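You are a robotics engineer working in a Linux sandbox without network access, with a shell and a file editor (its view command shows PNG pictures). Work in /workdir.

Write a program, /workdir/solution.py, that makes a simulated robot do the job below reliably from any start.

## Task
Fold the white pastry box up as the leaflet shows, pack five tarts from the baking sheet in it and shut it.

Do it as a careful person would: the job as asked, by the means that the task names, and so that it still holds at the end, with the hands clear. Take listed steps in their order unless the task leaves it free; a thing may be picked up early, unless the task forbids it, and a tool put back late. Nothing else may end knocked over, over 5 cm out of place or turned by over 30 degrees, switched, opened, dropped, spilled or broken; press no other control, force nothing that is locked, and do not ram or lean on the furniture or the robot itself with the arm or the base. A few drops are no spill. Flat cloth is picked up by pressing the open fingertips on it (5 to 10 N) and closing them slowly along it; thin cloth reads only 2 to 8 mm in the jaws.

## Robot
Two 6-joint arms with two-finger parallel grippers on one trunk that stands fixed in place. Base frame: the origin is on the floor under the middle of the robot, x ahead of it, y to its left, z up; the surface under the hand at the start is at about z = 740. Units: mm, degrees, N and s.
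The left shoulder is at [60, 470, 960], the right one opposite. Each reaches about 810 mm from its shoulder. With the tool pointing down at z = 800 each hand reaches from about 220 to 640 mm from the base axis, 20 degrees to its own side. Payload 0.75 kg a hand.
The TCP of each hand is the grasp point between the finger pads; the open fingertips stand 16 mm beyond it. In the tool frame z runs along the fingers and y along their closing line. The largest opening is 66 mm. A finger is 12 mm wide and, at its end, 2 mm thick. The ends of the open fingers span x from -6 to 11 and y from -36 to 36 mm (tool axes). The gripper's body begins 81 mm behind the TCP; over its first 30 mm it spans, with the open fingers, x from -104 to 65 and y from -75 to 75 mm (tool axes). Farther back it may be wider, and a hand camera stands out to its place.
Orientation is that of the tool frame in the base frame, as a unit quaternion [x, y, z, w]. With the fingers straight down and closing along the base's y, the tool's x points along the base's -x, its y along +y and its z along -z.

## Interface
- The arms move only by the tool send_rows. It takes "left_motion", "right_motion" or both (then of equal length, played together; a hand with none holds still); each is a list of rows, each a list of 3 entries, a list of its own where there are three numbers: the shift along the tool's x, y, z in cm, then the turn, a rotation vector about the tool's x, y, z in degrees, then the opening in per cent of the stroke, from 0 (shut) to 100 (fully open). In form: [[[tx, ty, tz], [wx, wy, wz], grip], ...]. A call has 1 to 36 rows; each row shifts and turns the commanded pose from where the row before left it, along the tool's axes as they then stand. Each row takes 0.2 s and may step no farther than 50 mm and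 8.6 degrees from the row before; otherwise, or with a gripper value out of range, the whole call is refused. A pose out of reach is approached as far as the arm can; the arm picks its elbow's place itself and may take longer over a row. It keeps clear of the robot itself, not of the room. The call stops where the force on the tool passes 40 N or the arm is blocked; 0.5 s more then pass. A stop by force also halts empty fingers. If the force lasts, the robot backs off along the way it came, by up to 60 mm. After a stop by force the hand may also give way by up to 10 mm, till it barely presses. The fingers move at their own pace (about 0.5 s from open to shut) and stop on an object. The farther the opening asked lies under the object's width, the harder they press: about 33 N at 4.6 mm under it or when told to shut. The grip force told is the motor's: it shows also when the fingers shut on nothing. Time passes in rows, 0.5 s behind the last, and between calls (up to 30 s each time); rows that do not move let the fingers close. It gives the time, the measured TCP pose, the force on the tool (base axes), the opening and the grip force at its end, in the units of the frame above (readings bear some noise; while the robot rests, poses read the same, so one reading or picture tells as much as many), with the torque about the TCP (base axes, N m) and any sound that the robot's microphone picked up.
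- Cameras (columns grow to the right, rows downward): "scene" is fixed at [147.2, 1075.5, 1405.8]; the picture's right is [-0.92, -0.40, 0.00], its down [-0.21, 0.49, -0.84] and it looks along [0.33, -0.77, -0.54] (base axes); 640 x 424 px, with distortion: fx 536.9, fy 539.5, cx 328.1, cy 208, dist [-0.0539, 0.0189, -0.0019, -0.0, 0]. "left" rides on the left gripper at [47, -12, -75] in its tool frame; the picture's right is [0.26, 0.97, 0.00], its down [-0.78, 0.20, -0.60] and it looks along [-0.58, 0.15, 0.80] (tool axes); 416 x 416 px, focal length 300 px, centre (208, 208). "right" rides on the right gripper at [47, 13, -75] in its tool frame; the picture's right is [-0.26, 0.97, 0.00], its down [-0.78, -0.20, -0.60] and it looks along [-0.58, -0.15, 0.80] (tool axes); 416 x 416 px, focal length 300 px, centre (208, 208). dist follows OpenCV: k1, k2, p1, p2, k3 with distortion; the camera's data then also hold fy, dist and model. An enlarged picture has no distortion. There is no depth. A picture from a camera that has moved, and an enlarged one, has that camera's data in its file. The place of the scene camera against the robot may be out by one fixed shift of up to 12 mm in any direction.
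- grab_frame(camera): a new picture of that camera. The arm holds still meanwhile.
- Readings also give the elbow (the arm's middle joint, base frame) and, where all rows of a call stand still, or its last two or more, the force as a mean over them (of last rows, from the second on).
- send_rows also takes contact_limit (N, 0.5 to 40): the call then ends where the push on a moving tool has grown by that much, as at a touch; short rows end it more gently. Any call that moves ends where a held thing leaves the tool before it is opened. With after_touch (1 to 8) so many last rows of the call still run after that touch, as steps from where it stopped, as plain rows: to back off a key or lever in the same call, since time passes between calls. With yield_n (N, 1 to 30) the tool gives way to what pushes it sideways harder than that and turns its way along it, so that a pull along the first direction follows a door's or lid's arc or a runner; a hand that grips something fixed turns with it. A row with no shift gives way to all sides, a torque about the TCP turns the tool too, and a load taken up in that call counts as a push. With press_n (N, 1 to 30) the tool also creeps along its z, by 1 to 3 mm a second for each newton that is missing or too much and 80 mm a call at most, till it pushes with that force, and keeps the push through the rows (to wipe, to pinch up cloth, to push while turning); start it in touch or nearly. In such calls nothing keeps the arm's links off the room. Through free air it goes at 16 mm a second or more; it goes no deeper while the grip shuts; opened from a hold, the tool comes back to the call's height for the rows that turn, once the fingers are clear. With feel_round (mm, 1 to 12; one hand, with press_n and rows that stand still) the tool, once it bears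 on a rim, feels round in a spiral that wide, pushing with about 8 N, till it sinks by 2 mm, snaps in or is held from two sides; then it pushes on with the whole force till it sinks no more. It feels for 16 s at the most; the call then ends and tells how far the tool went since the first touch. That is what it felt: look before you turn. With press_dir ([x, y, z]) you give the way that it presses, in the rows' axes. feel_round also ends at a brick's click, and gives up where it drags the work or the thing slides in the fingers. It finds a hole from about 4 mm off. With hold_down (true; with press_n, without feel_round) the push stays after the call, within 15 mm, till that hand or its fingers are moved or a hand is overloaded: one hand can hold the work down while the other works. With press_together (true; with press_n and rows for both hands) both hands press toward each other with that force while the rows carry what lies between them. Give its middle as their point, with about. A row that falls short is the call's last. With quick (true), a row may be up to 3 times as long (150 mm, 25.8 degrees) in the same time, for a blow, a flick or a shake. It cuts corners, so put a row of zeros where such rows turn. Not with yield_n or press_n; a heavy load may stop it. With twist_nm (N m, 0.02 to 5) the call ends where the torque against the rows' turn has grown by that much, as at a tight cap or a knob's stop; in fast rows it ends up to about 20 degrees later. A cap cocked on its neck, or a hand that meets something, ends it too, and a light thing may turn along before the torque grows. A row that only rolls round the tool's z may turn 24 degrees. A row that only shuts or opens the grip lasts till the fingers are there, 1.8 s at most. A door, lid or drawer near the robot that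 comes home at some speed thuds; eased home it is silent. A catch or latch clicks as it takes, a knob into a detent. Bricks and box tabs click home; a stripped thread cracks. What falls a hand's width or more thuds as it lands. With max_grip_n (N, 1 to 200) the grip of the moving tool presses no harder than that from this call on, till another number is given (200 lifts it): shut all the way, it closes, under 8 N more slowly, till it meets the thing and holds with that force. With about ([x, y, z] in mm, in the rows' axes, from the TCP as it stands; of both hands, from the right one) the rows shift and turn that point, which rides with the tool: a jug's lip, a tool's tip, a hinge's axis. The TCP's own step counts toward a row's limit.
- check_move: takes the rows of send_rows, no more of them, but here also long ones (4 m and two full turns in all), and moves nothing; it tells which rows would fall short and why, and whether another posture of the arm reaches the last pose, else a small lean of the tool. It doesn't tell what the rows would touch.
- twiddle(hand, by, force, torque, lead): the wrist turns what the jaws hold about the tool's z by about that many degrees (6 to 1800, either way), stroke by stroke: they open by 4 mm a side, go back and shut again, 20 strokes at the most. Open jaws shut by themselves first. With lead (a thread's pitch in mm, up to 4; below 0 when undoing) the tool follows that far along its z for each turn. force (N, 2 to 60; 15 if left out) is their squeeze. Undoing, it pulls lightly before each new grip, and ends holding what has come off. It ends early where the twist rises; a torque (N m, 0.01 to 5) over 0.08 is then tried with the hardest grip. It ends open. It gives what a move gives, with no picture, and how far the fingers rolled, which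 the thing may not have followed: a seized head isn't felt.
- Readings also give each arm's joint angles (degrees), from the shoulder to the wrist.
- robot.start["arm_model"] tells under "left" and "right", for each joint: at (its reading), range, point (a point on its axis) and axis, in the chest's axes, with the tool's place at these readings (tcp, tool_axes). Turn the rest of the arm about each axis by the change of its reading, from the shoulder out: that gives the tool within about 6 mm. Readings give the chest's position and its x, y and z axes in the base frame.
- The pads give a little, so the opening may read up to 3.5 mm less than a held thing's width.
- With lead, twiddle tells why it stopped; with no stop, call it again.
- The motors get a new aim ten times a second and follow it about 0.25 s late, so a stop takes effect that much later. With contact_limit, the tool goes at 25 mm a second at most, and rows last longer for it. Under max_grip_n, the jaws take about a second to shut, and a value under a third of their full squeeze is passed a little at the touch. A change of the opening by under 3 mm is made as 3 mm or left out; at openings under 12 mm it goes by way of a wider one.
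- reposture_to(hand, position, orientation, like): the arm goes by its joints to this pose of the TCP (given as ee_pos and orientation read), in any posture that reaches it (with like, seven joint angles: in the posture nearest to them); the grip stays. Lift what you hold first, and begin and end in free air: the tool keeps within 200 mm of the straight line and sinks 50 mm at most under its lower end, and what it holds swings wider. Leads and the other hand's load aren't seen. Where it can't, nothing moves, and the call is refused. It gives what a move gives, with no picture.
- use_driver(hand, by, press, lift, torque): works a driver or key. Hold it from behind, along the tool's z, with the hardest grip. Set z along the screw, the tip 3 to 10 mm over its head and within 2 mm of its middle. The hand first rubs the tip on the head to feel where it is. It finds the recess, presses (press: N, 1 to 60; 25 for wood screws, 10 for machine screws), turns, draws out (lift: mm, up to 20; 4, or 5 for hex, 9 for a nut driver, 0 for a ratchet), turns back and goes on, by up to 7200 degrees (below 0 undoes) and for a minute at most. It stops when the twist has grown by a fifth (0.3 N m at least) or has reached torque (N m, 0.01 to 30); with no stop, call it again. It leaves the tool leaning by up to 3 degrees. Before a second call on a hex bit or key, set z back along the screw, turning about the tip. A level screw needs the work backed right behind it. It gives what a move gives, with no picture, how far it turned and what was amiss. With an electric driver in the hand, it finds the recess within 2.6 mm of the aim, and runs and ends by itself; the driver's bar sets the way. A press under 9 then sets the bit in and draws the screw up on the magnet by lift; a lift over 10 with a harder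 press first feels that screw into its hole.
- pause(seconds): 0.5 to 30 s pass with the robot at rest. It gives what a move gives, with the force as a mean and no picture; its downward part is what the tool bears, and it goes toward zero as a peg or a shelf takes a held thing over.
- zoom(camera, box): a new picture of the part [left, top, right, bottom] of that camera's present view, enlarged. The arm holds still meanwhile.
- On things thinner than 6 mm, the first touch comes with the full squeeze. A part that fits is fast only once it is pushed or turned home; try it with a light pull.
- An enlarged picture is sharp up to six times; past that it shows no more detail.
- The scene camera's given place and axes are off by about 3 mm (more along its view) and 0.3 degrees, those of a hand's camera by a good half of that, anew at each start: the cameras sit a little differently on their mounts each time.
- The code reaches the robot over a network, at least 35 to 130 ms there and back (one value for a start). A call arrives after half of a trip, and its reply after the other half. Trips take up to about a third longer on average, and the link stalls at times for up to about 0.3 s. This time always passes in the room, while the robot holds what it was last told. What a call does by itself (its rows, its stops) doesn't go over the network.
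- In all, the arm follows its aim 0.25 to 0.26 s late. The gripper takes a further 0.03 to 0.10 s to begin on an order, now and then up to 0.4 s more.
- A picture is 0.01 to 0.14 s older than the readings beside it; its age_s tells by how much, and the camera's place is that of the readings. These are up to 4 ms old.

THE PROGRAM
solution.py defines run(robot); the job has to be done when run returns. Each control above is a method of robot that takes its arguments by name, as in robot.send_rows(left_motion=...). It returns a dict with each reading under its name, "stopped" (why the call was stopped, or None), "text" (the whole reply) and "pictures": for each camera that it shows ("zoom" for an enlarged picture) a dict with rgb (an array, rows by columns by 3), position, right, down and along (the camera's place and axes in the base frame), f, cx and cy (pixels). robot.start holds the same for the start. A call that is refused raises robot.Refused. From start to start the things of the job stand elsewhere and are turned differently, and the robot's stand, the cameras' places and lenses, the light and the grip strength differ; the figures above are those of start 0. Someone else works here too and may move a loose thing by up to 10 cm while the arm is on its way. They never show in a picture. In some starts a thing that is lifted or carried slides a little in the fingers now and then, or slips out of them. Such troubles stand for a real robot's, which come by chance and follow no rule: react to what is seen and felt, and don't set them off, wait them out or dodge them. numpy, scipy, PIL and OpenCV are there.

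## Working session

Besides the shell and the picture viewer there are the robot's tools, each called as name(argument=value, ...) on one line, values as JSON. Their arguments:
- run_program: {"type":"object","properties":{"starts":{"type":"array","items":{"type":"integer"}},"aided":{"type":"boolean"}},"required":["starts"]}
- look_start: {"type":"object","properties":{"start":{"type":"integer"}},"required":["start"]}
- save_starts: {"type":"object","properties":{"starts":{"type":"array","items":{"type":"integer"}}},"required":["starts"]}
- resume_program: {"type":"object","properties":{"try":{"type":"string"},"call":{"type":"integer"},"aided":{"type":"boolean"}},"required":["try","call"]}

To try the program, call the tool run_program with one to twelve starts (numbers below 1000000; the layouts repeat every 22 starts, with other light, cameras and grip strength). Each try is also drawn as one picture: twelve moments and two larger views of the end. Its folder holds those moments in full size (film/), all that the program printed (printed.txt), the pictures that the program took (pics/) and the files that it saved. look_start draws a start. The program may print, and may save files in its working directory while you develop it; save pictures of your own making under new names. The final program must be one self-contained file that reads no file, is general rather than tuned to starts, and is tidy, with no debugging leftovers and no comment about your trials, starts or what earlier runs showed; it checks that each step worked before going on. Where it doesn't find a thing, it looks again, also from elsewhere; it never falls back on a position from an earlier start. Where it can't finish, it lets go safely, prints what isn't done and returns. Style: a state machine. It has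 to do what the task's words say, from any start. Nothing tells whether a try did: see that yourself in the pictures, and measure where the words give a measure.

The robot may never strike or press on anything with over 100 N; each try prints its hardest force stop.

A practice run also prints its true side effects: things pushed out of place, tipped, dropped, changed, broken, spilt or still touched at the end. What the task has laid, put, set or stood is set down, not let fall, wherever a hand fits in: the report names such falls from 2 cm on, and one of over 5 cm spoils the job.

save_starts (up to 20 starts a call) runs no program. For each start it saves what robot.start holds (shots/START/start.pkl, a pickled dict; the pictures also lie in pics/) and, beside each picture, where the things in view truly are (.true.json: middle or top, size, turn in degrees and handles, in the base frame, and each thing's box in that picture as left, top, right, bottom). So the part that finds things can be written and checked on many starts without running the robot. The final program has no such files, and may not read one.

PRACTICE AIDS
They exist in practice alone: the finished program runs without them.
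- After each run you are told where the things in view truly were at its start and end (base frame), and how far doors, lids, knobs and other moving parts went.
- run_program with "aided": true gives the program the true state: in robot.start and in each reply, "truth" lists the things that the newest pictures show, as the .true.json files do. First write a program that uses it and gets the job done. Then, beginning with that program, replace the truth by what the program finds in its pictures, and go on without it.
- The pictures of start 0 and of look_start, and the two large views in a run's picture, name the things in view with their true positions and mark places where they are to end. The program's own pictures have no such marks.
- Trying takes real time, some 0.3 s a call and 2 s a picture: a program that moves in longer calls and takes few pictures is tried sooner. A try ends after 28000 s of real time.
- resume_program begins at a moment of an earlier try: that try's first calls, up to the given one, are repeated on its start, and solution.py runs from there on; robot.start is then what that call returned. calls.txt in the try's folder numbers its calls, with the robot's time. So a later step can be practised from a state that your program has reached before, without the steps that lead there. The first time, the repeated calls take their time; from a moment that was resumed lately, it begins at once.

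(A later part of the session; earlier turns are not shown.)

```bash
cd /workdir && cat src/b_vision.py
```

```text
# ---------------------------------------------------------------- pictures

TART_TOP, TART_RADIUS, SHEET = TABLE + 22, 27.0, np.array([85.0, 125.0])
FINGER_HULL = [(x, y, 18) for x in (-6, 10) for y in (31, 38)] + [(x, y, -45) for x in (-40, 26) for y in (31, 64)]

def sample(image, pixels):
    pixels = pixels.astype(np.float32)
    return cv2.remap(image, pixels[..., 0], pixels[..., 1], cv2.INTER_LINEAR, borderMode=cv2.BORDER_REPLICATE)


class View:
    """A picture, with the measures that tell how well a model's edges lie on it."""

    def __init__(self, camera, picture, mount=None):
        self.camera, self.rgb, self.mount = camera, picture['rgb'], mount
        self.told = from_axes(picture['position'], picture['right'], picture['down'], picture['along'])
        self.focal = np.array([picture['f'], picture.get('fy', picture['f'])])
        self.centre = np.array([picture['cx'], picture['cy']]) - 0.5
        self.size = np.array(self.rgb.shape[1::-1])
        if 'dist' in picture:
            K = np.array([[self.focal[0], 0, self.centre[0]], [0, self.focal[1], self.centre[1]], [0, 0, 1]])
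            self.rgb = cv2.undistort(self.rgb, K, np.array(picture['dist'], float))
        self.light = cv2.GaussianBlur(self.rgb[..., 0].astype(np.float32) + 12, (0, 0), 0.7)
        self.slopes = {}
        soft = cv2.GaussianBlur(self.rgb.astype(np.float32), (0, 0), 1.2) + 8
        self.green = np.float32(np.log(soft[..., 1] ** 2 / (soft[..., 0] * soft[..., 2])) > 0.33)
        dark = np.uint8((soft.max(2) < 0.36 * np.percentile(soft[..., 0], 97)) & (self.green == 0))
        self.dark = np.float32(cv2.dilate(cv2.erode(dark, np.ones((7, 7))), np.ones((13, 13))))

    def slope(self, blur):
        """The direction in which the picture turns lighter, at this blur; short where it hardly does."""
        if blur not in self.slopes:
            smooth = cv2.GaussianBlur(np.log(self.light), (0, 0), blur)
            slope = np.dstack([cv2.Sobel(smooth, cv2.CV_32F, 1, 0), cv2.Sobel(smooth, cv2.CV_32F, 0, 1)]) / 8
            slope /= np.maximum(np.linalg.norm(slope, axis=2, keepdims=True), 0.06 / blur)
            slope[[0, -1]] = slope[:, [0, -1]] = 0
            self.slopes[blur] = slope
        return self.slopes[blur]

    def pixels(self, points):
        return points[..., :2] / np.maximum(points[..., 2:], 1) * self.focal + self.centre

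    def inside(self, points, margin=3):
        pixels = self.pixels(points)
        return (points[..., 2] > 25) & (pixels > margin).all(-1) & (pixels < self.size - 1 - margin).all(-1)

    def normals(self, points, tangent, outward):
        pixels = self.pixels(points)
        along, out = self.pixels(points + tangent) - pixels, self.pixels(points + outward) - pixels
        normal = along[..., ::-1] * (1, -1) / (np.linalg.norm(along, axis=-1, keepdims=True) + 1e-9)
        return normal * np.sign((normal * out).sum(-1, keepdims=True))

    def edges(self, box, angles, skip=()):
        """The model's edge samples in the picture, for the box's pose in the camera's frame.

        Panels that hang on the creases in skip are left out, and so is what the dark hands hide.
        """
        panel, points, tangent, outward, cut = visible_edges(angles, inv(box)[:3, 3])
        points, tangent, outward = apply(box, points), tangent @ box[:3, :3].T, outward @ box[:3, :3].T
        keep = self.inside(points) & ~CARRIED[panel][:, list(skip)].any(1)
        keep[keep] = sample(self.dark, self.pixels(points[None, keep]))[0] < 0.5 if keep.any() else False
        return panel[keep], points[keep], tangent[keep], outward[keep], cut[keep]

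    def support(self, points, tangent, outward, blur=2):
        """From 0 to 1 for each sample: how plainly the picture turns darker outward there."""
        fall = -(sample(self.slope(blur), self.pixels(points)) * self.normals(points, tangent, outward)).sum(-1)
        return np.clip(fall, 0, 1) ** 4

    def evidence(self, box, angles, crease, skip):
        """How much the picture speaks for the panels on this crease: edges for them, bare table against."""
        panel, points, tangent, outward, cut = self.edges(box, angles, skip)
        own = cut & CARRIED[panel, crease]
        if not own.any():
            return 0.0
        bare = sample(self.green, self.pixels((points - 5 * outward)[None, own]))
        return (self.support(points[None, own], tangent[None, own], outward[None, own]) - 0.2 - bare).sum()

    def best_move(self, box, angles, moves, skip, blur=2):
        """The one of these moves (in the camera's frame) that lays the cut edges best on the picture."""
        _, points, tangent, outward, cut = self.edges(box, angles, skip)
        pick = np.nonzero(cut)[0][::max(1, cut.sum() // 150)]
        if not len(pick):
            return np.eye(4)
        R = moves[:, :3, :3].transpose(0, 2, 1)
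        score = self.support(points[pick] @ R + moves[:, None, :3, 3], tangent[pick] @ R, outward[pick] @ R, blur)
        return moves[score.sum(1).argmax()]

    def offsets(self, pixels, normal, cut, reach):
        """How far along each normal the picture's edge lies, and how much that counts."""
        steps = np.arange(-reach - 1, reach + 1.01, 0.5)
        line = pixels[:, None] + steps[:, None] * normal[:, None]
        profile = sum(sample(self.light, line + k * normal[:, None, ::-1] * (1, -1)) for k in (-1.5, 0, 1.5))
        fall = (profile[:, :-2] - profile[:, 2:]) / profile.max(1, keepdims=True)
        fall, steps = np.where(cut[:, None], fall, np.abs(fall)), steps[2:-2]
        before, here, after = fall[:, :-2], fall[:, 1:-1], fall[:, 2:]
        merit = ((here >= before) & (here > after)) * np.minimum(here, 0.12) * np.exp(-0.7 * (steps / reach) ** 2)
        best = np.arange(len(pixels)), merit.argmax(1)
        a, b, c = before[best], here[best], after[best]
        offset = steps[best[1]] + np.clip(0.25 * (a - c) / np.minimum(a - 2 * b + c, -1e-6), -0.5, 0.5)
        return offset, np.clip((b - 0.015) / 0.06, 0, 1) * (merit[best] > 0) * np.where(cut, 1, 0.3)

    def fit(self, box, prior_box, prior_angles, prior_information, skip):
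        """Pull the model's edges onto the picture's. Gives pose, angles, their information and the matches."""
        angles = prior_angles
        for reach in (9, 6, 6, 4, 3, 3, 2.5):
            panel, points, tangent, outward, cut = self.edges(box, angles, skip)
            if len(panel) < 10:
                return None
            normal = self.normals(points, tangent, outward)
            offset, weight = self.offsets(self.pixels(points), normal, cut, reach)
            pull = normal * self.focal / points[:, 2:]
            pull = np.c_[pull, -(pull * points[:, :2]).sum(1) / points[:, 2]]
            frames = box @ panel_frames(angles)
            axes = np.einsum('kij,kj->ki', frames[:, :3, :3], AXES)
            pivots = np.einsum('kij,kj->ki', frames[:, :3, :3], PIVOTS) + frames[:, :3, 3]
            swing = np.einsum('ni,nki->nk', pull, np.cross(axes, points[:, None] - pivots)) * CARRIED[panel]
            J = np.c_[pull, np.cross(points, pull), np.radians(swing)]
            strayed = np.r_[to_twist(box @ inv(prior_box)), angles - prior_angles]
            step = np.zeros(J.shape[1])
            for k in (2, 4, 6, 8):
                trust = J.T * weight / (1 + ((offset - J @ step) / max(0.6, reach / k)) ** 2) ** 2
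                step = np.linalg.solve(trust @ J + prior_information, trust @ offset - prior_information @ strayed)
            box, angles = from_twist(step) @ box, angles + step[6:]
        matched = (np.abs(offset - J @ step) < 1.2) & (weight > 0.2)
        return Fit(box, angles, trust @ J, panel, self.pixels(points), matched)

    def from_above(self, camera, height, low, high, cell):
        """The picture laid on a level plane (rows along y, columns along x), and where it has data."""
        x, y = np.meshgrid(np.arange(low[0], high[0], cell), np.arange(low[1], high[1], cell))
        points = apply(inv(camera), np.dstack([x, y, np.full(x.shape, height)]))
        return sample(self.rgb, self.pixels(points)).astype(np.float32), self.inside(points)


class Fit:
    def __init__(self, box, angles, information, panel, pixels, matched):
        self.box, self.angles, self.information = box, angles, information
        self.panel, self.pixels, self.matched = panel, pixels, matched

    def count(self, name):
        return int(self.matched[self.panel == INDEX[name]].sum())


def find_blank(view, camera):
    """The flat blank's x, y and heading anywhere on the table, with the share of its outline that shows."""
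    low, high, cell, radius = np.array([-150, -650]), np.array([1050, 950]), 4.0, 80
    top, seen = view.from_above(camera, TABLE + 2 * HALF_CARD, low, high, cell)
    top = cv2.GaussianBlur(top, (0, 0), 0.8) + 8
    greenness = np.log(top[..., 1] ** 2 / (top[..., 0] * top[..., 2]))
    green = (seen & (greenness > 0.3)).astype(np.float32)
    pale = (seen & (greenness < 0.3) & (top[..., 0] > 1.3 * np.median(top[..., 0][green > 0]))).astype(np.float32)
    shape = MASKS.max(0)
    best = (-np.inf,)
    for heading in range(-180, 180, 3):
        A = rz(heading)[:2, :2] / cell
        body = cv2.warpAffine(shape, np.c_[A, radius - A @ MASK_ORIGIN], (2 * radius + 1,) * 2)
        near = np.ones((7, 7), np.uint8)
        inner, outer = np.float32(body - cv2.erode(body, near)), np.float32(cv2.dilate(body, near) - body)
        score = cv2.filter2D(pale - green, -1, inner - outer + 0.15 * body, borderType=cv2.BORDER_CONSTANT)
        score /= (inner + outer + 0.15 * body).sum()
        row, col = np.unravel_index(score.argmax(), score.shape)
        best = max(best, (float(score[row, col]), low[0] + col * cell, low[1] + row * cell, heading))
    return best[1:], best[0]


def table_map(view, camera, height, middle, reach, cell):
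    """The picture round a place, laid flat: its corner, where the open fingers leave it free, and its colours."""
    low = np.asarray(middle[:2]) - reach
    top, seen = view.from_above(camera, height, low, low + 2 * reach, cell)
    if view.camera in HANDS:
        for side in (1, -1):
            finger = [(x, side * y, z) for x, y, z in FINGER_HULL]
            points = apply(camera, apply(inv(view.mount), finger))
            rays = points - camera[:3, 3]
            shadow = camera[:2, 3] + rays[:, :2] * (height - camera[2, 3]) / np.minimum(rays[:, 2:], -1)
            seen &= cv2.fillConvexPoly(np.ones(seen.shape, np.uint8), cv2.convexHull(np.int32((shadow - low) / cell)), 0) > 0
    red, green, blue = np.log(cv2.GaussianBlur(top, (0, 0), 0.8) + 8).transpose(2, 0, 1)
    return low, seen, red - green, 2 * green - red - blue, red


def find_tarts(view, camera, middle, reach=330):
    """The middles of the tarts that show whole, at the height of their rims."""
    low, seen, redness, _, _ = table_map(view, camera, TART_TOP - 2, middle, reach, 1.0)
    pastry = np.float32(seen & (redness > 0.13))
    distance = np.hypot(*np.mgrid[-33:34, -33:34])
    disc, ring = np.float32(distance < 24), np.float32((distance > 27) & (distance < 33))
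    filled = cv2.filter2D(pastry, -1, disc / disc.sum())
    score = filled - 0.5 * cv2.filter2D(pastry, -1, ring / ring.sum()) + cv2.filter2D(np.float32(redness > 0.38) * seen, -1, disc / disc.sum())
    score[filled < 0.9] = 0
    found = []
    while score.max() > 1:
        row, col = np.unravel_index(score.argmax(), score.shape)
        found.append(low + (col, row))
        cv2.circle(score, (int(col), int(row)), 42, 0, -1)
    return found


def sheet_map(view, camera, middle, reach, cell):
    """1 where the baking sheet may lie, -1 on bare table and on card, 0 where the picture does not tell."""
    low, seen, redness, greenness, light = table_map(view, camera, TABLE + 5, middle, reach, cell)
    table = seen & (greenness > 0.25) & (redness < 0)
    card = (light > np.median(light[table] if table.any() else light) + 0.75) & (redness < 0.13)
    return low, np.float32(seen * np.where(table | card, -1, 1))


def find_sheet(view, camera, middle, reach=400):
    """The baking sheet's pose, with the share of its outline that shows."""
    def search(cell, middle, reach, headings):
        low, kind = sheet_map(view, camera, middle, reach, cell)
        best, grid = (-np.inf,), cell * np.mgrid[-int(165 / cell):int(165 / cell) + 1, -int(165 / cell):int(165 / cell) + 1]
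        for heading in headings:
            beyond = (np.abs(np.dstack(grid[::-1]) @ rz(heading)[:2, :2]) - SHEET).max(2)
            band = np.float32(np.clip(-beyond / cell, -1, 1) * (np.abs(beyond) < 3 * cell))
            score = cv2.filter2D(kind, -1, band / np.abs(band).sum(), borderType=cv2.BORDER_CONSTANT)
            row, col = np.unravel_index(score.argmax(), score.shape)
            best = max(best, (float(score[row, col]), *(low + (col * cell, row * cell)), heading))
        return best
    _, x, y, heading = search(4.0, middle, reach, range(0, 180, 3))
    share, x, y, heading = search(1.5, (x, y), 190, heading + np.arange(-3, 3.1, 0.5))
    return pose((x, y, TABLE), rz(heading)), share


def rim_shows(view, camera, rim):
    """Whether the sheet's rim is at this frame, whose y axis points out of the sheet."""
    low, kind = sheet_map(view, camera, rim[:2, 3], 60, 1.0)
    inside, outside = (sample(kind, apply(rim, [[(x, y, 0) for x in range(-25, 26, 5)]])[..., :2] - low).mean() for y in (-6, 10))
    return inside - outside > 0.8


# ---------------------------------------------------------------- what is known

class Belief:
    """A Kalman filter over the errors of arms and cameras, the box's pose and its creases' angles."""
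    OFFSETS = {'left': slice(0, 6), 'right': slice(15, 21)}
    BASE = {'left': slice(6, 9), 'right': slice(21, 24)}
    MOUNT = {'left': slice(9, 15), 'right': slice(24, 30), 'scene': slice(30, 36)}
    BOX, ANGLES = slice(36, 42), slice(42, 42 + len(PANELS))
    VIEW_NOISE = np.r_[[0.3] * 3, np.radians([0.07] * 3), [0.3] * len(PANELS)]

    def __init__(self, start):
        chest = np.array(start['chest position'])
        self.arms = {hand: Kinematics(start['arm_model'][hand], chest) for hand in HANDS}
        self.mounts = {hand: inv(self.arms[hand].tcp) @ View(hand, start['pictures'][hand]).told for hand in HANDS}
        arm = np.r_[np.radians([1, 1, 1, 2, 3, 3]), [4] * 3, [1.7] * 3, np.radians([0.2] * 3)]
        spread = np.r_[arm, arm, [8] * 3, np.radians([0.35] * 3), 1, 1, 0.05, 0.01, 0.01, 1, [0.01] * len(PANELS)]
        self.x, self.P = np.zeros(len(spread)), np.diag(spread ** 2)
        self.x[self.BOX][2] = TABLE + HALF_CARD

    def tool_pose(self, hand, q, x=None):
        x = self.x if x is None else x
        return pose(x[self.BASE[hand]]) @ self.arms[hand].forward(q + x[self.OFFSETS[hand]])

    def joints_for(self, hand, goal, near):
        offsets = self.x[self.OFFSETS[hand]]
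        q, miss = self.arms[hand].inverse(pose(-self.x[self.BASE[hand]]) @ goal, near + offsets)
        return q - offsets, miss

    def camera_pose(self, view, q, x=None):
        x = self.x if x is None else x
        mounted = view.told if q is None else self.tool_pose(view.camera, q, x) @ self.mounts[view.camera]
        return mounted @ from_twist(x[self.MOUNT[view.camera]])

    def box_pose(self, x=None):
        b = (self.x if x is None else x)[self.BOX]
        return pose(b[:3], rz(b[5]) @ ry(b[4]) @ rx(b[3]))

    @property
    def angles(self):
        return self.x[self.ANGLES]

    def angle(self, name):
        return self.angles[INDEX[name]]

    def _reset(self, i, value, spread):
        self.x[i], self.P[i], self.P[:, i] = value, 0, 0
        self.P[i, i] = spread ** 2

    def expect_box(self, x, y, heading, mm, degrees):
        for k, value, spread in ((0, x, mm), (1, y, mm), (5, heading, degrees)):
            self._reset(self.BOX.start + k, value, spread)

    def doubt_box(self, mm, degrees):
        for k, spread in ((0, mm), (1, mm), (5, degrees)):
            self.P[self.BOX.start + k, self.BOX.start + k] += spread ** 2

    def expect_angle(self, name, value, spread):
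        self._reset(self.ANGLES.start + INDEX[name], value, spread)

    def _seen_box(self, view, q, x):
        return inv(self.camera_pose(view, q, x)) @ self.box_pose(x)

    def _sensitivity(self, view, q, x):
        back = inv(self._seen_box(view, q, x))
        H = np.zeros((6 + len(PANELS), len(x)))
        H[6:, self.ANGLES] = np.eye(len(PANELS))
        for i, nudge in enumerate(np.eye(len(x))[:self.ANGLES.start] * 1e-5):
            H[:6, i] = to_twist(self._seen_box(view, q, x + nudge) @ back) / 1e-5
        return H

    def _search_turn(self, view, box, span, skip):
        steps = np.arange(-span, span + 0.01, 0.7)
        turns = rot(np.radians([(a, b, c) for a in steps for b in steps for c in steps[::3]]))
        wrist = np.array([0, 0, -60.0])
        moves = np.array([pose(wrist - R @ wrist, R) for R in turns])
        return view.best_move(box, self.angles, moves, skip) @ box

    def _search_place(self, view, box, mm, degrees, skip):
        steps = np.linspace(-1, 1, 19)
        while True:
            cell = max(mm, 2 * degrees) / 9
            moves = np.array([pose(turn=rz(turn)) for turn in degrees * steps])[:, None].repeat(len(steps) ** 2, 1)
            moves[:, :, :2, 3] = mm * np.dstack(np.meshgrid(steps, steps)).reshape(-1, 2)
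            blur = max(2, round(0.6 * cell * view.focal[0] / np.linalg.norm(box[:3, 3])))
            box = view.best_move(box, self.angles, box @ moves.reshape(-1, 4, 4) @ inv(box), skip, blur) @ box
            if cell < 3:
                return box
            mm, degrees = 2.5 * cell, 1.2 * cell

    def _doubtful(self):
        return np.nonzero(np.diag(self.P)[self.ANGLES] > 4 ** 2)[0]

    def _search_angle(self, shots, boxes, i):
        """The angle of one crease that all pictures together speak for most, with that evidence."""
        span = 2 * np.sqrt(np.diag(self.P)[self.ANGLES][i])
        values = self.angles[i] + np.linspace(-span, span, int(span / 1.2) + 1)
        skip = [j for j in self._doubtful() if j != i]
        scores = [sum(view.evidence(box, np.where(np.arange(len(PANELS)) == i, value, self.angles), i, skip)
                      for (view, _), box in zip(shots, boxes)) for value in values]
        best = np.argmax(scores - 2 * ((values - self.angles[i]) / span) ** 2)
        return values[best], scores[best]

    def measure(self, view, q):
        """Fit the box to a picture, leaving out the panels that are in doubt. Gives None if it does not fit."""
        box = prior = self._seen_box(view, q, self.x)
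        H = self._sensitivity(view, q, self.x)
        S = H @ self.P @ H.T + np.diag(self.VIEW_NOISE ** 2)
        spread, skip = np.sqrt(np.diag(self.P))[self.BOX], self._doubtful()
        tilt = np.degrees(np.sqrt(np.diag(H[3:6, :36] @ self.P[:36, :36] @ H[3:6, :36].T))).max()
        if tilt > 1.2:
            box = self._search_turn(view, box, 8.4, skip)
        elif spread[:2].max() > 3.5:
            box = self._search_place(view, box, 2 * spread[:2].max(), 2 * spread[5], skip)
        fit = view.fit(box, prior, self.angles.copy(), np.linalg.inv(S), skip)
        return fit if fit and fit.matched.sum() >= max(25, 0.5 * len(fit.matched)) else None

    def survey(self, shots):
        """Learn from pictures of one moment: first the box's place, then the creases in doubt.

        Gives the number of pictures that fit. A crease that none of them shows stays in doubt.
        """
        def learn():
            fitting = 0
            for view, q in shots:
                fit = self.measure(view, q)
                if fit:
                    self.absorb(view, q, fit)
                    fitting += 1
            return fitting
        fitting, doubtful = learn(), self._doubtful()
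        if fitting and len(doubtful):
            boxes = [self._seen_box(view, q, self.x) for view, q in shots]
            for i in doubtful:
                value, evidence = self._search_angle(shots, boxes, i)
                if evidence > 4:
                    self._reset(self.ANGLES.start + i, value, 3)
            learn()
        return fitting

    def sure(self, name):
        return INDEX[name] not in self._doubtful()

    def absorb(self, view, q, fit):
        """Take a fit into the filter."""
        x = self.x
        for _ in range(2):
            H = self._sensitivity(view, q, x)
            S = H @ self.P @ H.T + np.diag(self.VIEW_NOISE ** 2)
            gain = self.P @ H.T @ np.linalg.inv(S)
            surprise = np.r_[to_twist(fit.box @ inv(self._seen_box(view, q, x))), fit.angles - x[self.ANGLES]]
            x = self.x + gain @ (surprise + H @ (x - self.x))
        P = self.P - gain @ (S - np.linalg.inv(np.linalg.inv(S) + fit.information)) @ gain.T
        self.x, self.P = x, (P + P.T) / 2
```

```bash
cd /workdir && cat src/d_hands.py
```

```text
# ---------------------------------------------------------------- what the hands can do

FINGER = (FULL_GAP + TIP_THICKNESS) / 2


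def span(first, last, step):
    """Even steps of at most this size from the first value (left out) to the last."""
    return np.linspace(first, last, int(abs(last - first) / step) + 2)[1:]


def touch(frame, point, turn, push=(0, 0, 0), opening=None, offset=0.0):
    """A stop with the fingertips, or the one at this offset along the closing line, on a point of the frame."""
    tip = np.array([TIP_X, offset, TIP_Z])
    return Stop(frame @ pose(point - turn @ tip, turn), opening, frame[:3, :3] @ push, tip)


def reaching(hand, point, yaw=0, least=0):
    """The tool's turn that leans away from the shoulder just enough to reach a point near the table."""
    way = point[:2] - (60, 470 * SIGN[hand])
    return tool(yaw, max(least, np.degrees(np.arcsin(np.clip((np.linalg.norm(way) - 550) / 216, 0, 1)))), bearing(way))


def crease_frame(box, name, along=0.0):
    """A frame on a crease of the floor: x runs along the crease, y outward and z up."""
    axis = AXES[INDEX[name]]
    return box @ from_axes(PIVOTS[INDEX[name]] + along * np.abs(axis), axis, np.cross((0, 0, 1), axis), (0, 0, 1))


def polar(angle, radial, tangential=0.0):
    """In a crease's frame: so far along a panel that stands at this angle, and so far toward its inner face."""
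    return np.r_[0, radial * unit(angle) + tangential * unit(angle + 90)]


class Hands(Rig):
    """Moves of both hands at the box."""

    def __init__(self, robot):
        super().__init__(robot)
        self.holding = None

    @property
    def box(self):
        return self.belief.box_pose()

    def way_out(self, hand, mm=90):
        """Ease off, go back along the fingers to this height over the table, then away from the other hand."""
        place = self.bound_for(hand)
        clear = pose((0, 0, 6)) @ place
        way = -place[:3, 2] if place[2, 2] < -0.7 else np.array([0, 0, 1])
        up = pose(way * max(0, TABLE + mm - clear[2, 3]) / way[2]) @ clear
        return [place, clear, up, pose((0, SIGN[hand] * np.clip(130 - SIGN[hand] * up[1, 3], 0, 90), 0)) @ up]

    def rise(self):
        self.holding = None
        mm = 225 if self.belief.angle('back') > 25 else 125
        self.together({hand: self.way_out(hand, mm) for hand in HANDS})

    def inspect(self, target=(0, 0, 0), distance=330):
        """Stand back and look with all cameras, widening the search till the box is made out."""
        self.rise()
        target = apply(self.box, target)
        self.travel({'left': self.viewpoint('left', tool(-24, 12, -24), target, distance),
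                     'right': self.viewpoint('right', tool(100, 20, 90), target, distance)}, FULL_GAP, max_grip_n=200)
        shots = [self.view('left'), self.view('right'), self.close_up(target, 260)]
        for mm, degrees in ((6, 3), (15, 8), (55, 16)):
            self.belief.doubt_box(mm, degrees)
            if self.belief.survey(shots) > 1:
                break
        else:
            raise Trouble('the box is not in sight')
        if not all(map(self.belief.sure, PANELS)):
            for name in PANELS:
                if not self.belief.sure(name):
                    self.belief.expect_angle(name, 45, 36)
            self.belief.survey(shots)

    def grasp(self, name, tip, way, flip=1, off=0.0, opening=None, **angles):
        """A stop with the fingers on both faces of a panel, pointing along it to a place given in the flat blank."""
        folded = np.array([angles.get(other, self.belief.angle(other)) for other in PANELS])
        z, y = np.r_[unit(way), 0], np.array([0, 0, flip])
        turn = np.array([np.cross(y, z), y, z]).T
        return touch(self.box @ panel_frames(folded)[INDEX[name]], np.r_[tip, 0] - off * z, turn, opening=opening)

    def hold(self, hand, spot, press, lean=33, yaw=0, toward=None):
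        """Pin the floor to the table with the shut fingers."""
        def at(w, push=0):
            return touch(pose(apply(self.box, (*spot, 0))), (0, 0, w), tool(yaw, lean, toward or -75 * SIGN[hand]), (0, 0, -push))
        self.travel({hand: at(110).place}, 0, max_grip_n=200)
        self.move(hand, at(12))
        self.settle(hand)
        self.move(hand, at(3), at(3, press), mm=5)
        self.holding = hand

    def work(self, hand, stops, mm=5, **options):
        """Move one hand through these stops while the holding hand leans against its push."""
        plans = {hand: self.plan(hand, stops, mm)}
        if self.holding:
            arm, place = self.arms[self.holding], self.bound_for(self.holding)
            plans[self.holding] = [(arm.goal, Stop(place, push=np.r_[-0.65 * wrench[:2], arm.wrench[2]]).wrench, 0)
                                   for _, wrench, _ in plans[hand]]
        self.play(plans, **options)

    def drag(self, spots, goal, press=9):
        """Press open fingertips on these spots of the card and slide the box to the goal pose."""
        box, ways = self.box, {}
        for hand, spot in spots.items():
            way = apply(goal, (*spot, 0)) - apply(box, (*spot, 0))
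            push = 0.3 * press * way / (np.linalg.norm(way) + 1) - (0, 0, press)

            def at(frame, w, force=(0, 0, 0)):
                point = apply(frame, (*spot, w))
                return touch(np.eye(4), point, reaching(hand, point, least=18 * (len(spots) - 1)), force, 0)
            ways[hand] = [[at(box, 100), at(box, 14)], [at(box, 2.5), at(box, 2.5, (0, 0, -press))],
                          [at(frame, 2.5, push) for frame in [box] + between(box, goal, 10, 2)]
                          + [at(goal, 2.5, (0, 0, -press)), at(goal, 14)]]
        self.travel({hand: way[0][0].place for hand, way in ways.items()}, 0, max_grip_n=200)
        for part, mm in enumerate((35, 5, 15)):
            self.together({hand: way[part] for hand, way in ways.items()}, mm, max_grip_n=200)
        self.belief.expect_box(*goal[:2, 3], bearing(goal[:2, 0]), 8, 3 if len(spots) > 1 else 12)

    def aside(self, hand):
        self.travel({hand: pose((300, 270 * SIGN[hand], 970), tool(-30 * SIGN[hand]))})

    def slide_box(self, x, y):
        """Slide the box toward a place with its lid pointing ahead: from afar with one hand, else with both."""
        here, heading = self.box[:3, 3], bearing(self.box[:2, 0])
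        if np.hypot(here[0] - x, here[1] - y) > 70 or abs(heading) < 3:
            self.aside('right')
            self.drag({'left': (0, 0) if self.belief.angle('sideL') > 30 else (30, 0)}, pose((x, y, here[2]), rz(heading)))
        else:
            hand = 'left' if heading > 0 else 'right'
            self.drag({hand: (160, 60 * SIGN[hand]), OTHER[hand]: (-15, -35 * SIGN[hand])}, pose((x, y, here[2])))

    def poke(self, hand, frame, turn, finger, way):
        """Lift a panel by the friction of one open fingertip on its edge, along a way of places, forces, openings."""
        def at(point, force=(0, 0, 0), opening=FULL_GAP):
            return touch(frame, np.array(point, float), turn, force, opening, finger * opening / 2)
        length, push = way[0][0][1], way[0][1][1]
        if np.linalg.norm(self.bound_for(hand)[:3, 3] - at((0, length, 0)).place[:3, 3]) > 50:
            self.travel({hand: at((0, length + 5, 100)).place}, FULL_GAP, max_grip_n=200)
        self.move(hand, at((0, length + 5, 10)))
        self.settle(hand)
        self.move(hand, at((0, length + 5, -1)), at((0, length + 5, -1), (0, 0, -4)), mm=4)
        self.work(hand, [at((0, length, -1), (0, push, w)) for w in np.r_[-4:1.6:0.5]]
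                  + [at((0, length, w), (0, push, 1.5)) for w in range(3)])
        stops = [at(*step) for step in way[1:]]
        self.work(hand, stops, 9)
        self.probe('poked')

    def push_over(self, hand, name, along, length, first, last, force=8):
        """Get a fingertip behind a panel that stands at the first angle or more, and push it over to the last."""
        sign, frame, radius = SIGN[hand], crease_frame(self.box, name, along), length - 11

        def at(point, force=(0, 0, 0)):
            return touch(frame, np.array(point, float), tool(90 - 90 * sign, 50, -90), force, FULL_GAP, sign * FINGER)
        self.move(hand, at((0, length + 21, 50)), max_grip_n=200)
        self.work(hand, [at((0, length + 15, 5)), at((0, length - 5, 5))], 12)
        self.probe('under')
        self.work(hand, [at(polar(a, radius, -4), polar(a, 0, np.interp(a, (first, first + 35, 130, last), (2, 6, 6, force))))
                         for a in span(first, last, 7)])
        self.wait(6)
        self.probe('over')
        back = 0.5 * last
        self.work(hand, [at(polar(a, radius, -4)) for a in span(last - 8, back, 10)]
                  + [at(polar(back, radius, -4) + (0, 28, w)) for w in (12, 47)], 10)
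        self.belief.expect_angle(name, 0.5 * last, 22)

    def fold_over(self, hand, name, along, length, last, pin, lean=28, press=16, force=14):
        """Lift a flat panel by its edge, then get under it and push it over to the last angle."""
        sign, frame = SIGN[hand], crease_frame(self.box, name, along)
        self.aside(hand)
        self.hold(OTHER[hand], apply(inv(self.box) @ frame, (0, -pin, 0))[:2], press, lean)
        if self.belief.angle(name) < 15:
            self.poke(hand, frame, tool(90 - 90 * sign, 9, -90), sign,
                      [(polar(a, length, -1), (0, np.interp(a, (25, 60), (-14, -9)), np.interp(a, (0, 25, 50), (1.5, 2, 0))))
                       for a in np.r_[0, 5:19:3, 22:58:5]] + [(polar(57, length + 6), (0, 0, 0)), (polar(47, length + 18), (0, 0, 0))])
        self.push_over(hand, name, along, length, 23, last, force)

    def turn_ears(self, ears):
        """Pinch two ears at opposite corners; each hand turns its ear in while the other steadies the box."""
        def at(hand, angle, back=0, opening=None):
            tip = (106 if 'B' in ears[hand] else -106, 126.5 * SIGN[hand])
            return self.grasp(ears[hand], tip, (12 * np.sign(tip[0]) - 90) * SIGN[hand], -np.sign(tip[0] * tip[1]), back, opening, **{ears[hand]: angle})
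        angles = {hand: self.belief.angle(ears[hand]) for hand in HANDS}
        self.travel({hand: at(hand, angles[hand], 95).place for hand in HANDS}, 28)
        self.together({hand: [at(hand, angles[hand], 24)] for hand in HANDS})
        self.settle(*HANDS, mm=2.5)
        self.together({hand: [at(hand, angles[hand])] for hand in HANDS}, 10)
        self.grip(HANDS, 0)
        self.probe('pinched')
        for hand, back in zip(HANDS, (72, 94)):
            self.move(hand, *[at(hand, a) for a in span(angles[hand], 158, 7.8)], degrees=8)
            self.wait(5)
            self.probe(ears[hand])
            self.move(hand, *[at(hand, a) for a in span(158, back, 7.8)], degrees=8)
            self.belief.expect_angle(ears[hand], 70, 24)
        self.move('left', *[at('left', a) for a in span(72, 94, 7.8)], degrees=8)
        self.grip(HANDS, 24)
        self.together({hand: [at(hand, 94, 70)] for hand in HANDS}, 20)

    def raise_front(self):
        def edge(a, below=0):
            bend = np.interp(a, (0, 12, 25, 45), (0, 9, 12, 6))
            return polar(a, 45) + polar(a + bend, 7) + polar(a + 1.9 * bend, 42.8, -1) - (0, 0, below)
        self.aside('left')
        self.hold('right', (14, -18), 12, 28, -90, 100)
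        frame, turn = crease_frame(self.box, 'front', 15), tool(180, 9, -90)
        self.poke('left', frame, turn, -1, [(edge(a), (0, -9.5, 0)) for a in np.r_[0:23:1.5]]
                  + [(edge(a), (0, -a / 2.5, 0)) for a in (18, 14, 10)] + [((0, 100, 14), (0, 0, 0))])
        self.poke('left', frame, turn, -1,
                  [(edge(a, np.interp(a, (0, 3, 50, 85), (0, 5, 8, 16))),
                    (0, -np.interp(a, (25, 50), (6.5, 4)), np.interp(a, (25, 40), (1.5, 0))),
                    np.interp(a, (30, 70), (FULL_GAP, 24))) for a in np.r_[0, 4:28:2.5, 29:90:4]])
        self.wait(3)
        self.probe('up')
        self.work('left', [touch(frame, point, turn, (0, 0, 0), 24, -12) for point in (edge(70, 14), edge(50, 10), edge(45, 0) + (0, 10, 10))], 12)
        self.belief.expect_angle('front', 35, 20)

    def roll_front(self):
        """Push the inner wall over with one fingertip, then squeeze it home against the other. Tells whether it clicked."""
        frame, slant = crease_frame(self.box, 'front', 26), ry(10) @ tool(180)

        def at(front, top, inner, way=0, push=0, off=0):
            point = polar(front, 45) + polar(front + top, 7) + polar(front + top + inner, 32, -1.5 - off)
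            lean = np.interp(front + top + inner, (50, 90, 135, 160, 180), (12, 30, 20, 10, 0))
            opening = 46 if front + top + inner < 205 else min(46, 10 - point[1])
            return touch(frame, point, rx(-lean) @ slant, polar(way, push), opening, opening / 2 + 1.2)
        start, self.heard = self.belief.angle('front'), ''
        self.aside('left')
        self.hold('right', (35, -10), 14, 26, -120, 105)
        first = at(start, 0, 0, off=20)
        for name in ('front', 'top', 'inner'):
            self.belief.expect_angle(name, 70, 20)
        self.travel({'left': pose((0, 0, 60)) @ first.place}, 46)
        self.move('left', first)
        self.work('left', [at(a, 0, 0, a + 90, 3.5, off=3) for a in span(start, 88, 5)], 12)
        self.work('left', [at(90, *step) for step in ((6, 5, 200, 3.5), (11, 9, 220, 6), (20, 13, 232, 8), (32, 13, 243, 8), (50, 13, 256, 6))], 3)
        self.holding, push = None, 5
        self.move('right', *self.way_out('right'))
        for top, inner in ((70, 13), (90, 13), (98, 24), (98, 36), (98, 47)):
            push = np.clip(push + 0.6 * (apply(self.at('left'), TIP) - apply(self.bound_for('left'), TIP))[2], 0, 18)
            self.move('left', at(90, top, inner, 270, push), mm=3)
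        self.grip(['left'], 0, 4)
        for _ in range(3):
            self.grip(['left'], 26, max_grip_n=200)
            self.move('left', touch(frame, np.array([0, -7, 8]), tool(180)), mm=3)
            self.settle('left', mm=1)
            self.grip(['left'], 0, 6)
            self.grip(['left'], 0, 3, max_grip_n=12)
            self.move('left', touch(frame, np.array([0, -7, 5]), tool(180), (0, 0, -24)))
            self.wait(1)
            self.move('left', touch(frame, np.array([0, -7, 8]), tool(180)))
            if 'click' in self.heard:
                break
        self.grip(['left'], 26, max_grip_n=200)
        self.move('left', touch(frame, np.array([0, -3.5, 70]), tool(180)), mm=15)
        if 'click' in self.heard:
            for name, angle in (('front', 90), ('top', 84), ('inner', 96)):
                self.belief.expect_angle(name, angle, 2)
        return 'click' in self.heard

    def seat_front(self):
        def at(w, push=0):
            return touch(self.box, np.array([-69, 0, w]), tool(30), (0, 0, -push), 0)
        self.aside('left')
        self.travel({'right': at(110).place}, 0)
        self.move('right', at(56))
        self.settle('right')
        self.move('right', at(46), at(46, 20), mm=5)
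        self.wait(3)
        self.probe('seated')
        self.move('right', at(46), at(110))

    def carry(self, x, y, heading):
        """Take the tray by its right wall and slide it to this place."""
        box, goal = self.box, pose((x, y, TABLE + HALF_CARD), rz(heading))

        def at(frame, w, opening=None):
            return touch(frame, np.array([0, -99, w]), tool(0), opening=opening)
        self.aside('left')
        self.travel({'right': at(box, 110).place}, 30, max_grip_n=200)
        self.move('right', at(box, 55))
        self.settle('right')
        self.move('right', at(box, 27), mm=10)
        self.grip(['right'], 0, 2)
        self.move('right', *[at(frame, 27) for frame in between(box, goal, 14, 4)])
        self.settle('right')
        self.grip(['right'], 30)
        self.move('right', at(goal, 110))
        self.belief.expect_box(x, y, heading, 5, 3)

    def pinch_front(self):
        def at(w):
            return touch(self.box, np.array([-70.5, 35, w]), tool(-90))
        self.travel({'right': at(110).place}, 34, max_grip_n=200)
        self.move('right', at(56))
        self.settle('right')
        self.move('right', at(18), mm=10)
        self.grip(['right'], 0, 2)
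        return at(18).place

    def raise_lid(self, reach, last):
        """Tip the tray to get a finger under the lid's end, then swing lid and back wall up about the floor's crease."""
        frame = crease_frame(self.box, 'back', -30)

        def at(point, force=(0, 0, 0)):
            return touch(frame, np.array(point, float), tool(0, 50, -90), force, FULL_GAP, FINGER)
        self.travel({'left': at((0, reach + 70, 90)).place}, FULL_GAP, max_grip_n=200)
        self.move('left', at((0, reach + 50, 9)))
        grasp = self.pinch_front()
        self.move('right', self.tipped(7) @ grasp, degrees=2)
        self.probe('tipped')
        self.move('left', at((0, reach - 18, 9)), mm=15)
        self.move('right', Stop(grasp, push=(0, 0, -7)), degrees=2)
        self.holding = 'right'
        self.probe('scooped')
        self.work('left', [at(polar(a, reach - 18, -2), polar(a, 0, 1.5)) for a in span(3, last, 4)], 20)
        self.probe('raised')
        self.wait(5)
        self.work('left', [at(polar(a, reach - 18, -2)) for a in span(last, 40, 6)] + [at(polar(40, reach + 40))], 25)
        self.holding = None
        self.move('right', grasp)
        self.grip(['right'], 34)
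        self.belief.expect_angle('back', 50, 10)
        self.belief.expect_angle('lid', 15, 12)

    def tipped(self, degrees):
        """The move that tips the tray forward over its front edge."""
        edge = self.box @ pose((-75.5, 0, -HALF_CARD))
        return edge @ pose(turn=ry(-degrees)) @ inv(edge)

    def fold_flap(self):
        """Pinch the flap in the air and turn it about its crease while the other hand holds the tray."""
        def at(back, lid, flap, off=0, opening=None):
            return self.grasp('flap', (266, 10), 194, -1, off, opening, back=back, lid=lid, flap=flap)
        now = np.array([self.belief.angle(name) for name in ('back', 'lid', 'flap')])
        folded, rest = np.array([22, 10, 95]), np.array([42, 12, 45])
        self.travel({'left': at(*now, 70).place}, FULL_GAP, max_grip_n=200)
        grasp = self.pinch_front()
        self.move('right', Stop(grasp, push=(0, 0, -7)))
        self.move('left', at(*now), mm=15)
        self.grip(['left'], 0, 2)
        self.probe('pinched')
        for name, angle, spread in zip(('back', 'lid', 'flap'), rest, (10, 10, 24)):
            self.belief.expect_angle(name, angle, spread)
        self.move('left', *[at(*step) for step in np.r_[np.linspace(now, folded, 20), np.linspace(folded, rest, 12)]])
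        self.grip(['left'], FULL_GAP)
        self.move('left', at(*rest, 60))
        self.move('right', grasp)
        self.grip(['right'], 34)

    def shut_lid(self):
        """Bring the lid down from behind, squeeze the flap in between both hands and press the lid home."""
        frame = crease_frame(self.box, 'back')

        def on_lid(back, lid, push=0, off=0):
            point = polar(back, 45.5) + polar(lid, 85, -1.5 - off)
            return touch(frame, point, tool(90, np.interp(lid, (55, 110, 150), (70, 66, 58)), -90), polar(lid + 90, push), 50)

        def behind(y, z, push=0):
            return touch(frame, np.array([0, y, z]), tool(90, 40, -90), (0, -push, 0), 50)

        def in_front(y, z, opening=0):
            return touch(frame, np.array([0, y, z]), tool(0, 45, 90), opening=opening)

        def astride(lid, flap, push=0, above=0):
            point = polar(90, 45.5) + polar(lid, 137.5) + polar(lid + flap, 24, -1.5) + (0, 0, above)
            lean = lid - 90 - np.degrees(np.arccos((24 * unit(flap)[1] + 2) / 38))
            return touch(frame, point, tool(0, lean, 90), (0, push, -1.5 * (not above)), 38, -19)

        def on_top(z, push=0):
            return touch(frame, np.array([0, -105, z]), tool(0, -14, 90), (0, 0, -push), 38, 19)

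        def flap_felt():
            left, right = (apply(inv(frame) @ self.at(hand), TIP - (0, y, 0)) for hand, y in zip(HANDS, (0, 19)))
            return np.degrees(np.arccos(np.clip((np.hypot(left[1] - right[1] - 5.3, right[2] - 45.5) - 141) / 24, -1, 1)))
        back, flap = self.belief.angle('back'), self.belief.angle('flap')
        lid = back + self.belief.angle('lid')
        first = on_lid(back, lid, off=18)
        ready = pose(70 * frame[:3, 1]) @ first.place
        self.travel({'left': pose((0, 0, 120)) @ ready, 'right': in_front(-170, 110).place}, 50, max_grip_n=200)
        self.together({'left': [ready, first], 'right': [in_front(-162, 36)]})
        self.settle(*HANDS)
        self.move('right', in_front(-151, 36), mm=4)
        self.probe('behind')
        upright, self.holding = (lid, max(108, lid + 12)), 'right'
        self.work('left', [on_lid(np.interp(a, upright, (back, 88)), a, np.interp(a, upright, (0, 2.5))) for a in span(lid, 152, 4)], 10)
        self.probe('lowered')
        self.holding = None
        self.together({'left': [on_lid(88, 152, 2)], 'right': [in_front(-152, 36), in_front(-185, 40), in_front(-195, 115, 38)]}, 15)
        self.move('right', astride(157, flap, above=35))
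        self.settle('right')
        self.probe('above')
        self.move('right', astride(157, flap + 4), mm=6)
        self.probe('astride')
        self.move('left', on_lid(88, 152, off=14), behind(30, 85), behind(22, 33), mm=15)
        self.settle('left')
        self.move('left', behind(4, 33), mm=5)
        self.probe('backed')
        way, push = span(flap + 4, 100, 5), 2.3
        for _ in range(4):
            self.together({'left': [behind(4, 33, push)], 'right': [astride(157, a, push) for a in way]}, 9)
            self.probe(f'flap {flap_felt():.0f} push {push:.1f}')
            if flap_felt() > 94:
                break
            way, push = [100], push + 0.1 * (101 - flap_felt())
        self.move('right', astride(164, 100, push), astride(171, 100, push), mm=4)
        self.probe(f'in {flap_felt():.0f}')
        self.together({'left': [behind(4, 33), behind(14, 33)], 'right': [astride(171, 96), on_top(64)]}, 6)
        self.probe('eased')
        self.move('right', on_top(51.5, 3.5), mm=3)
        self.probe('home')
        self.wait(4)
        self.move('right', on_top(51.5), on_top(70), mm=5)

    def push_box(self, mm):
        """Push the shut box back by its front wall with two fingertips."""
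        box = self.box

        def at(u, w, push=0):
            return touch(box, np.array([u, 0, w]), tool(0, 42, 0), (push, 0, 0), FULL_GAP)
        self.aside('left')
        self.travel({'right': at(-100, 110).place}, FULL_GAP, max_grip_n=200)
        self.move('right', at(-95, 24))
        self.move('right', at(-80, 24), at(mm - 80, 24, 1), at(mm - 100, 26), mm=12)
        self.belief.expect_box(*apply(box, (mm, 0, 0))[:2], bearing(box[:2, 0]), 10, 6)
```

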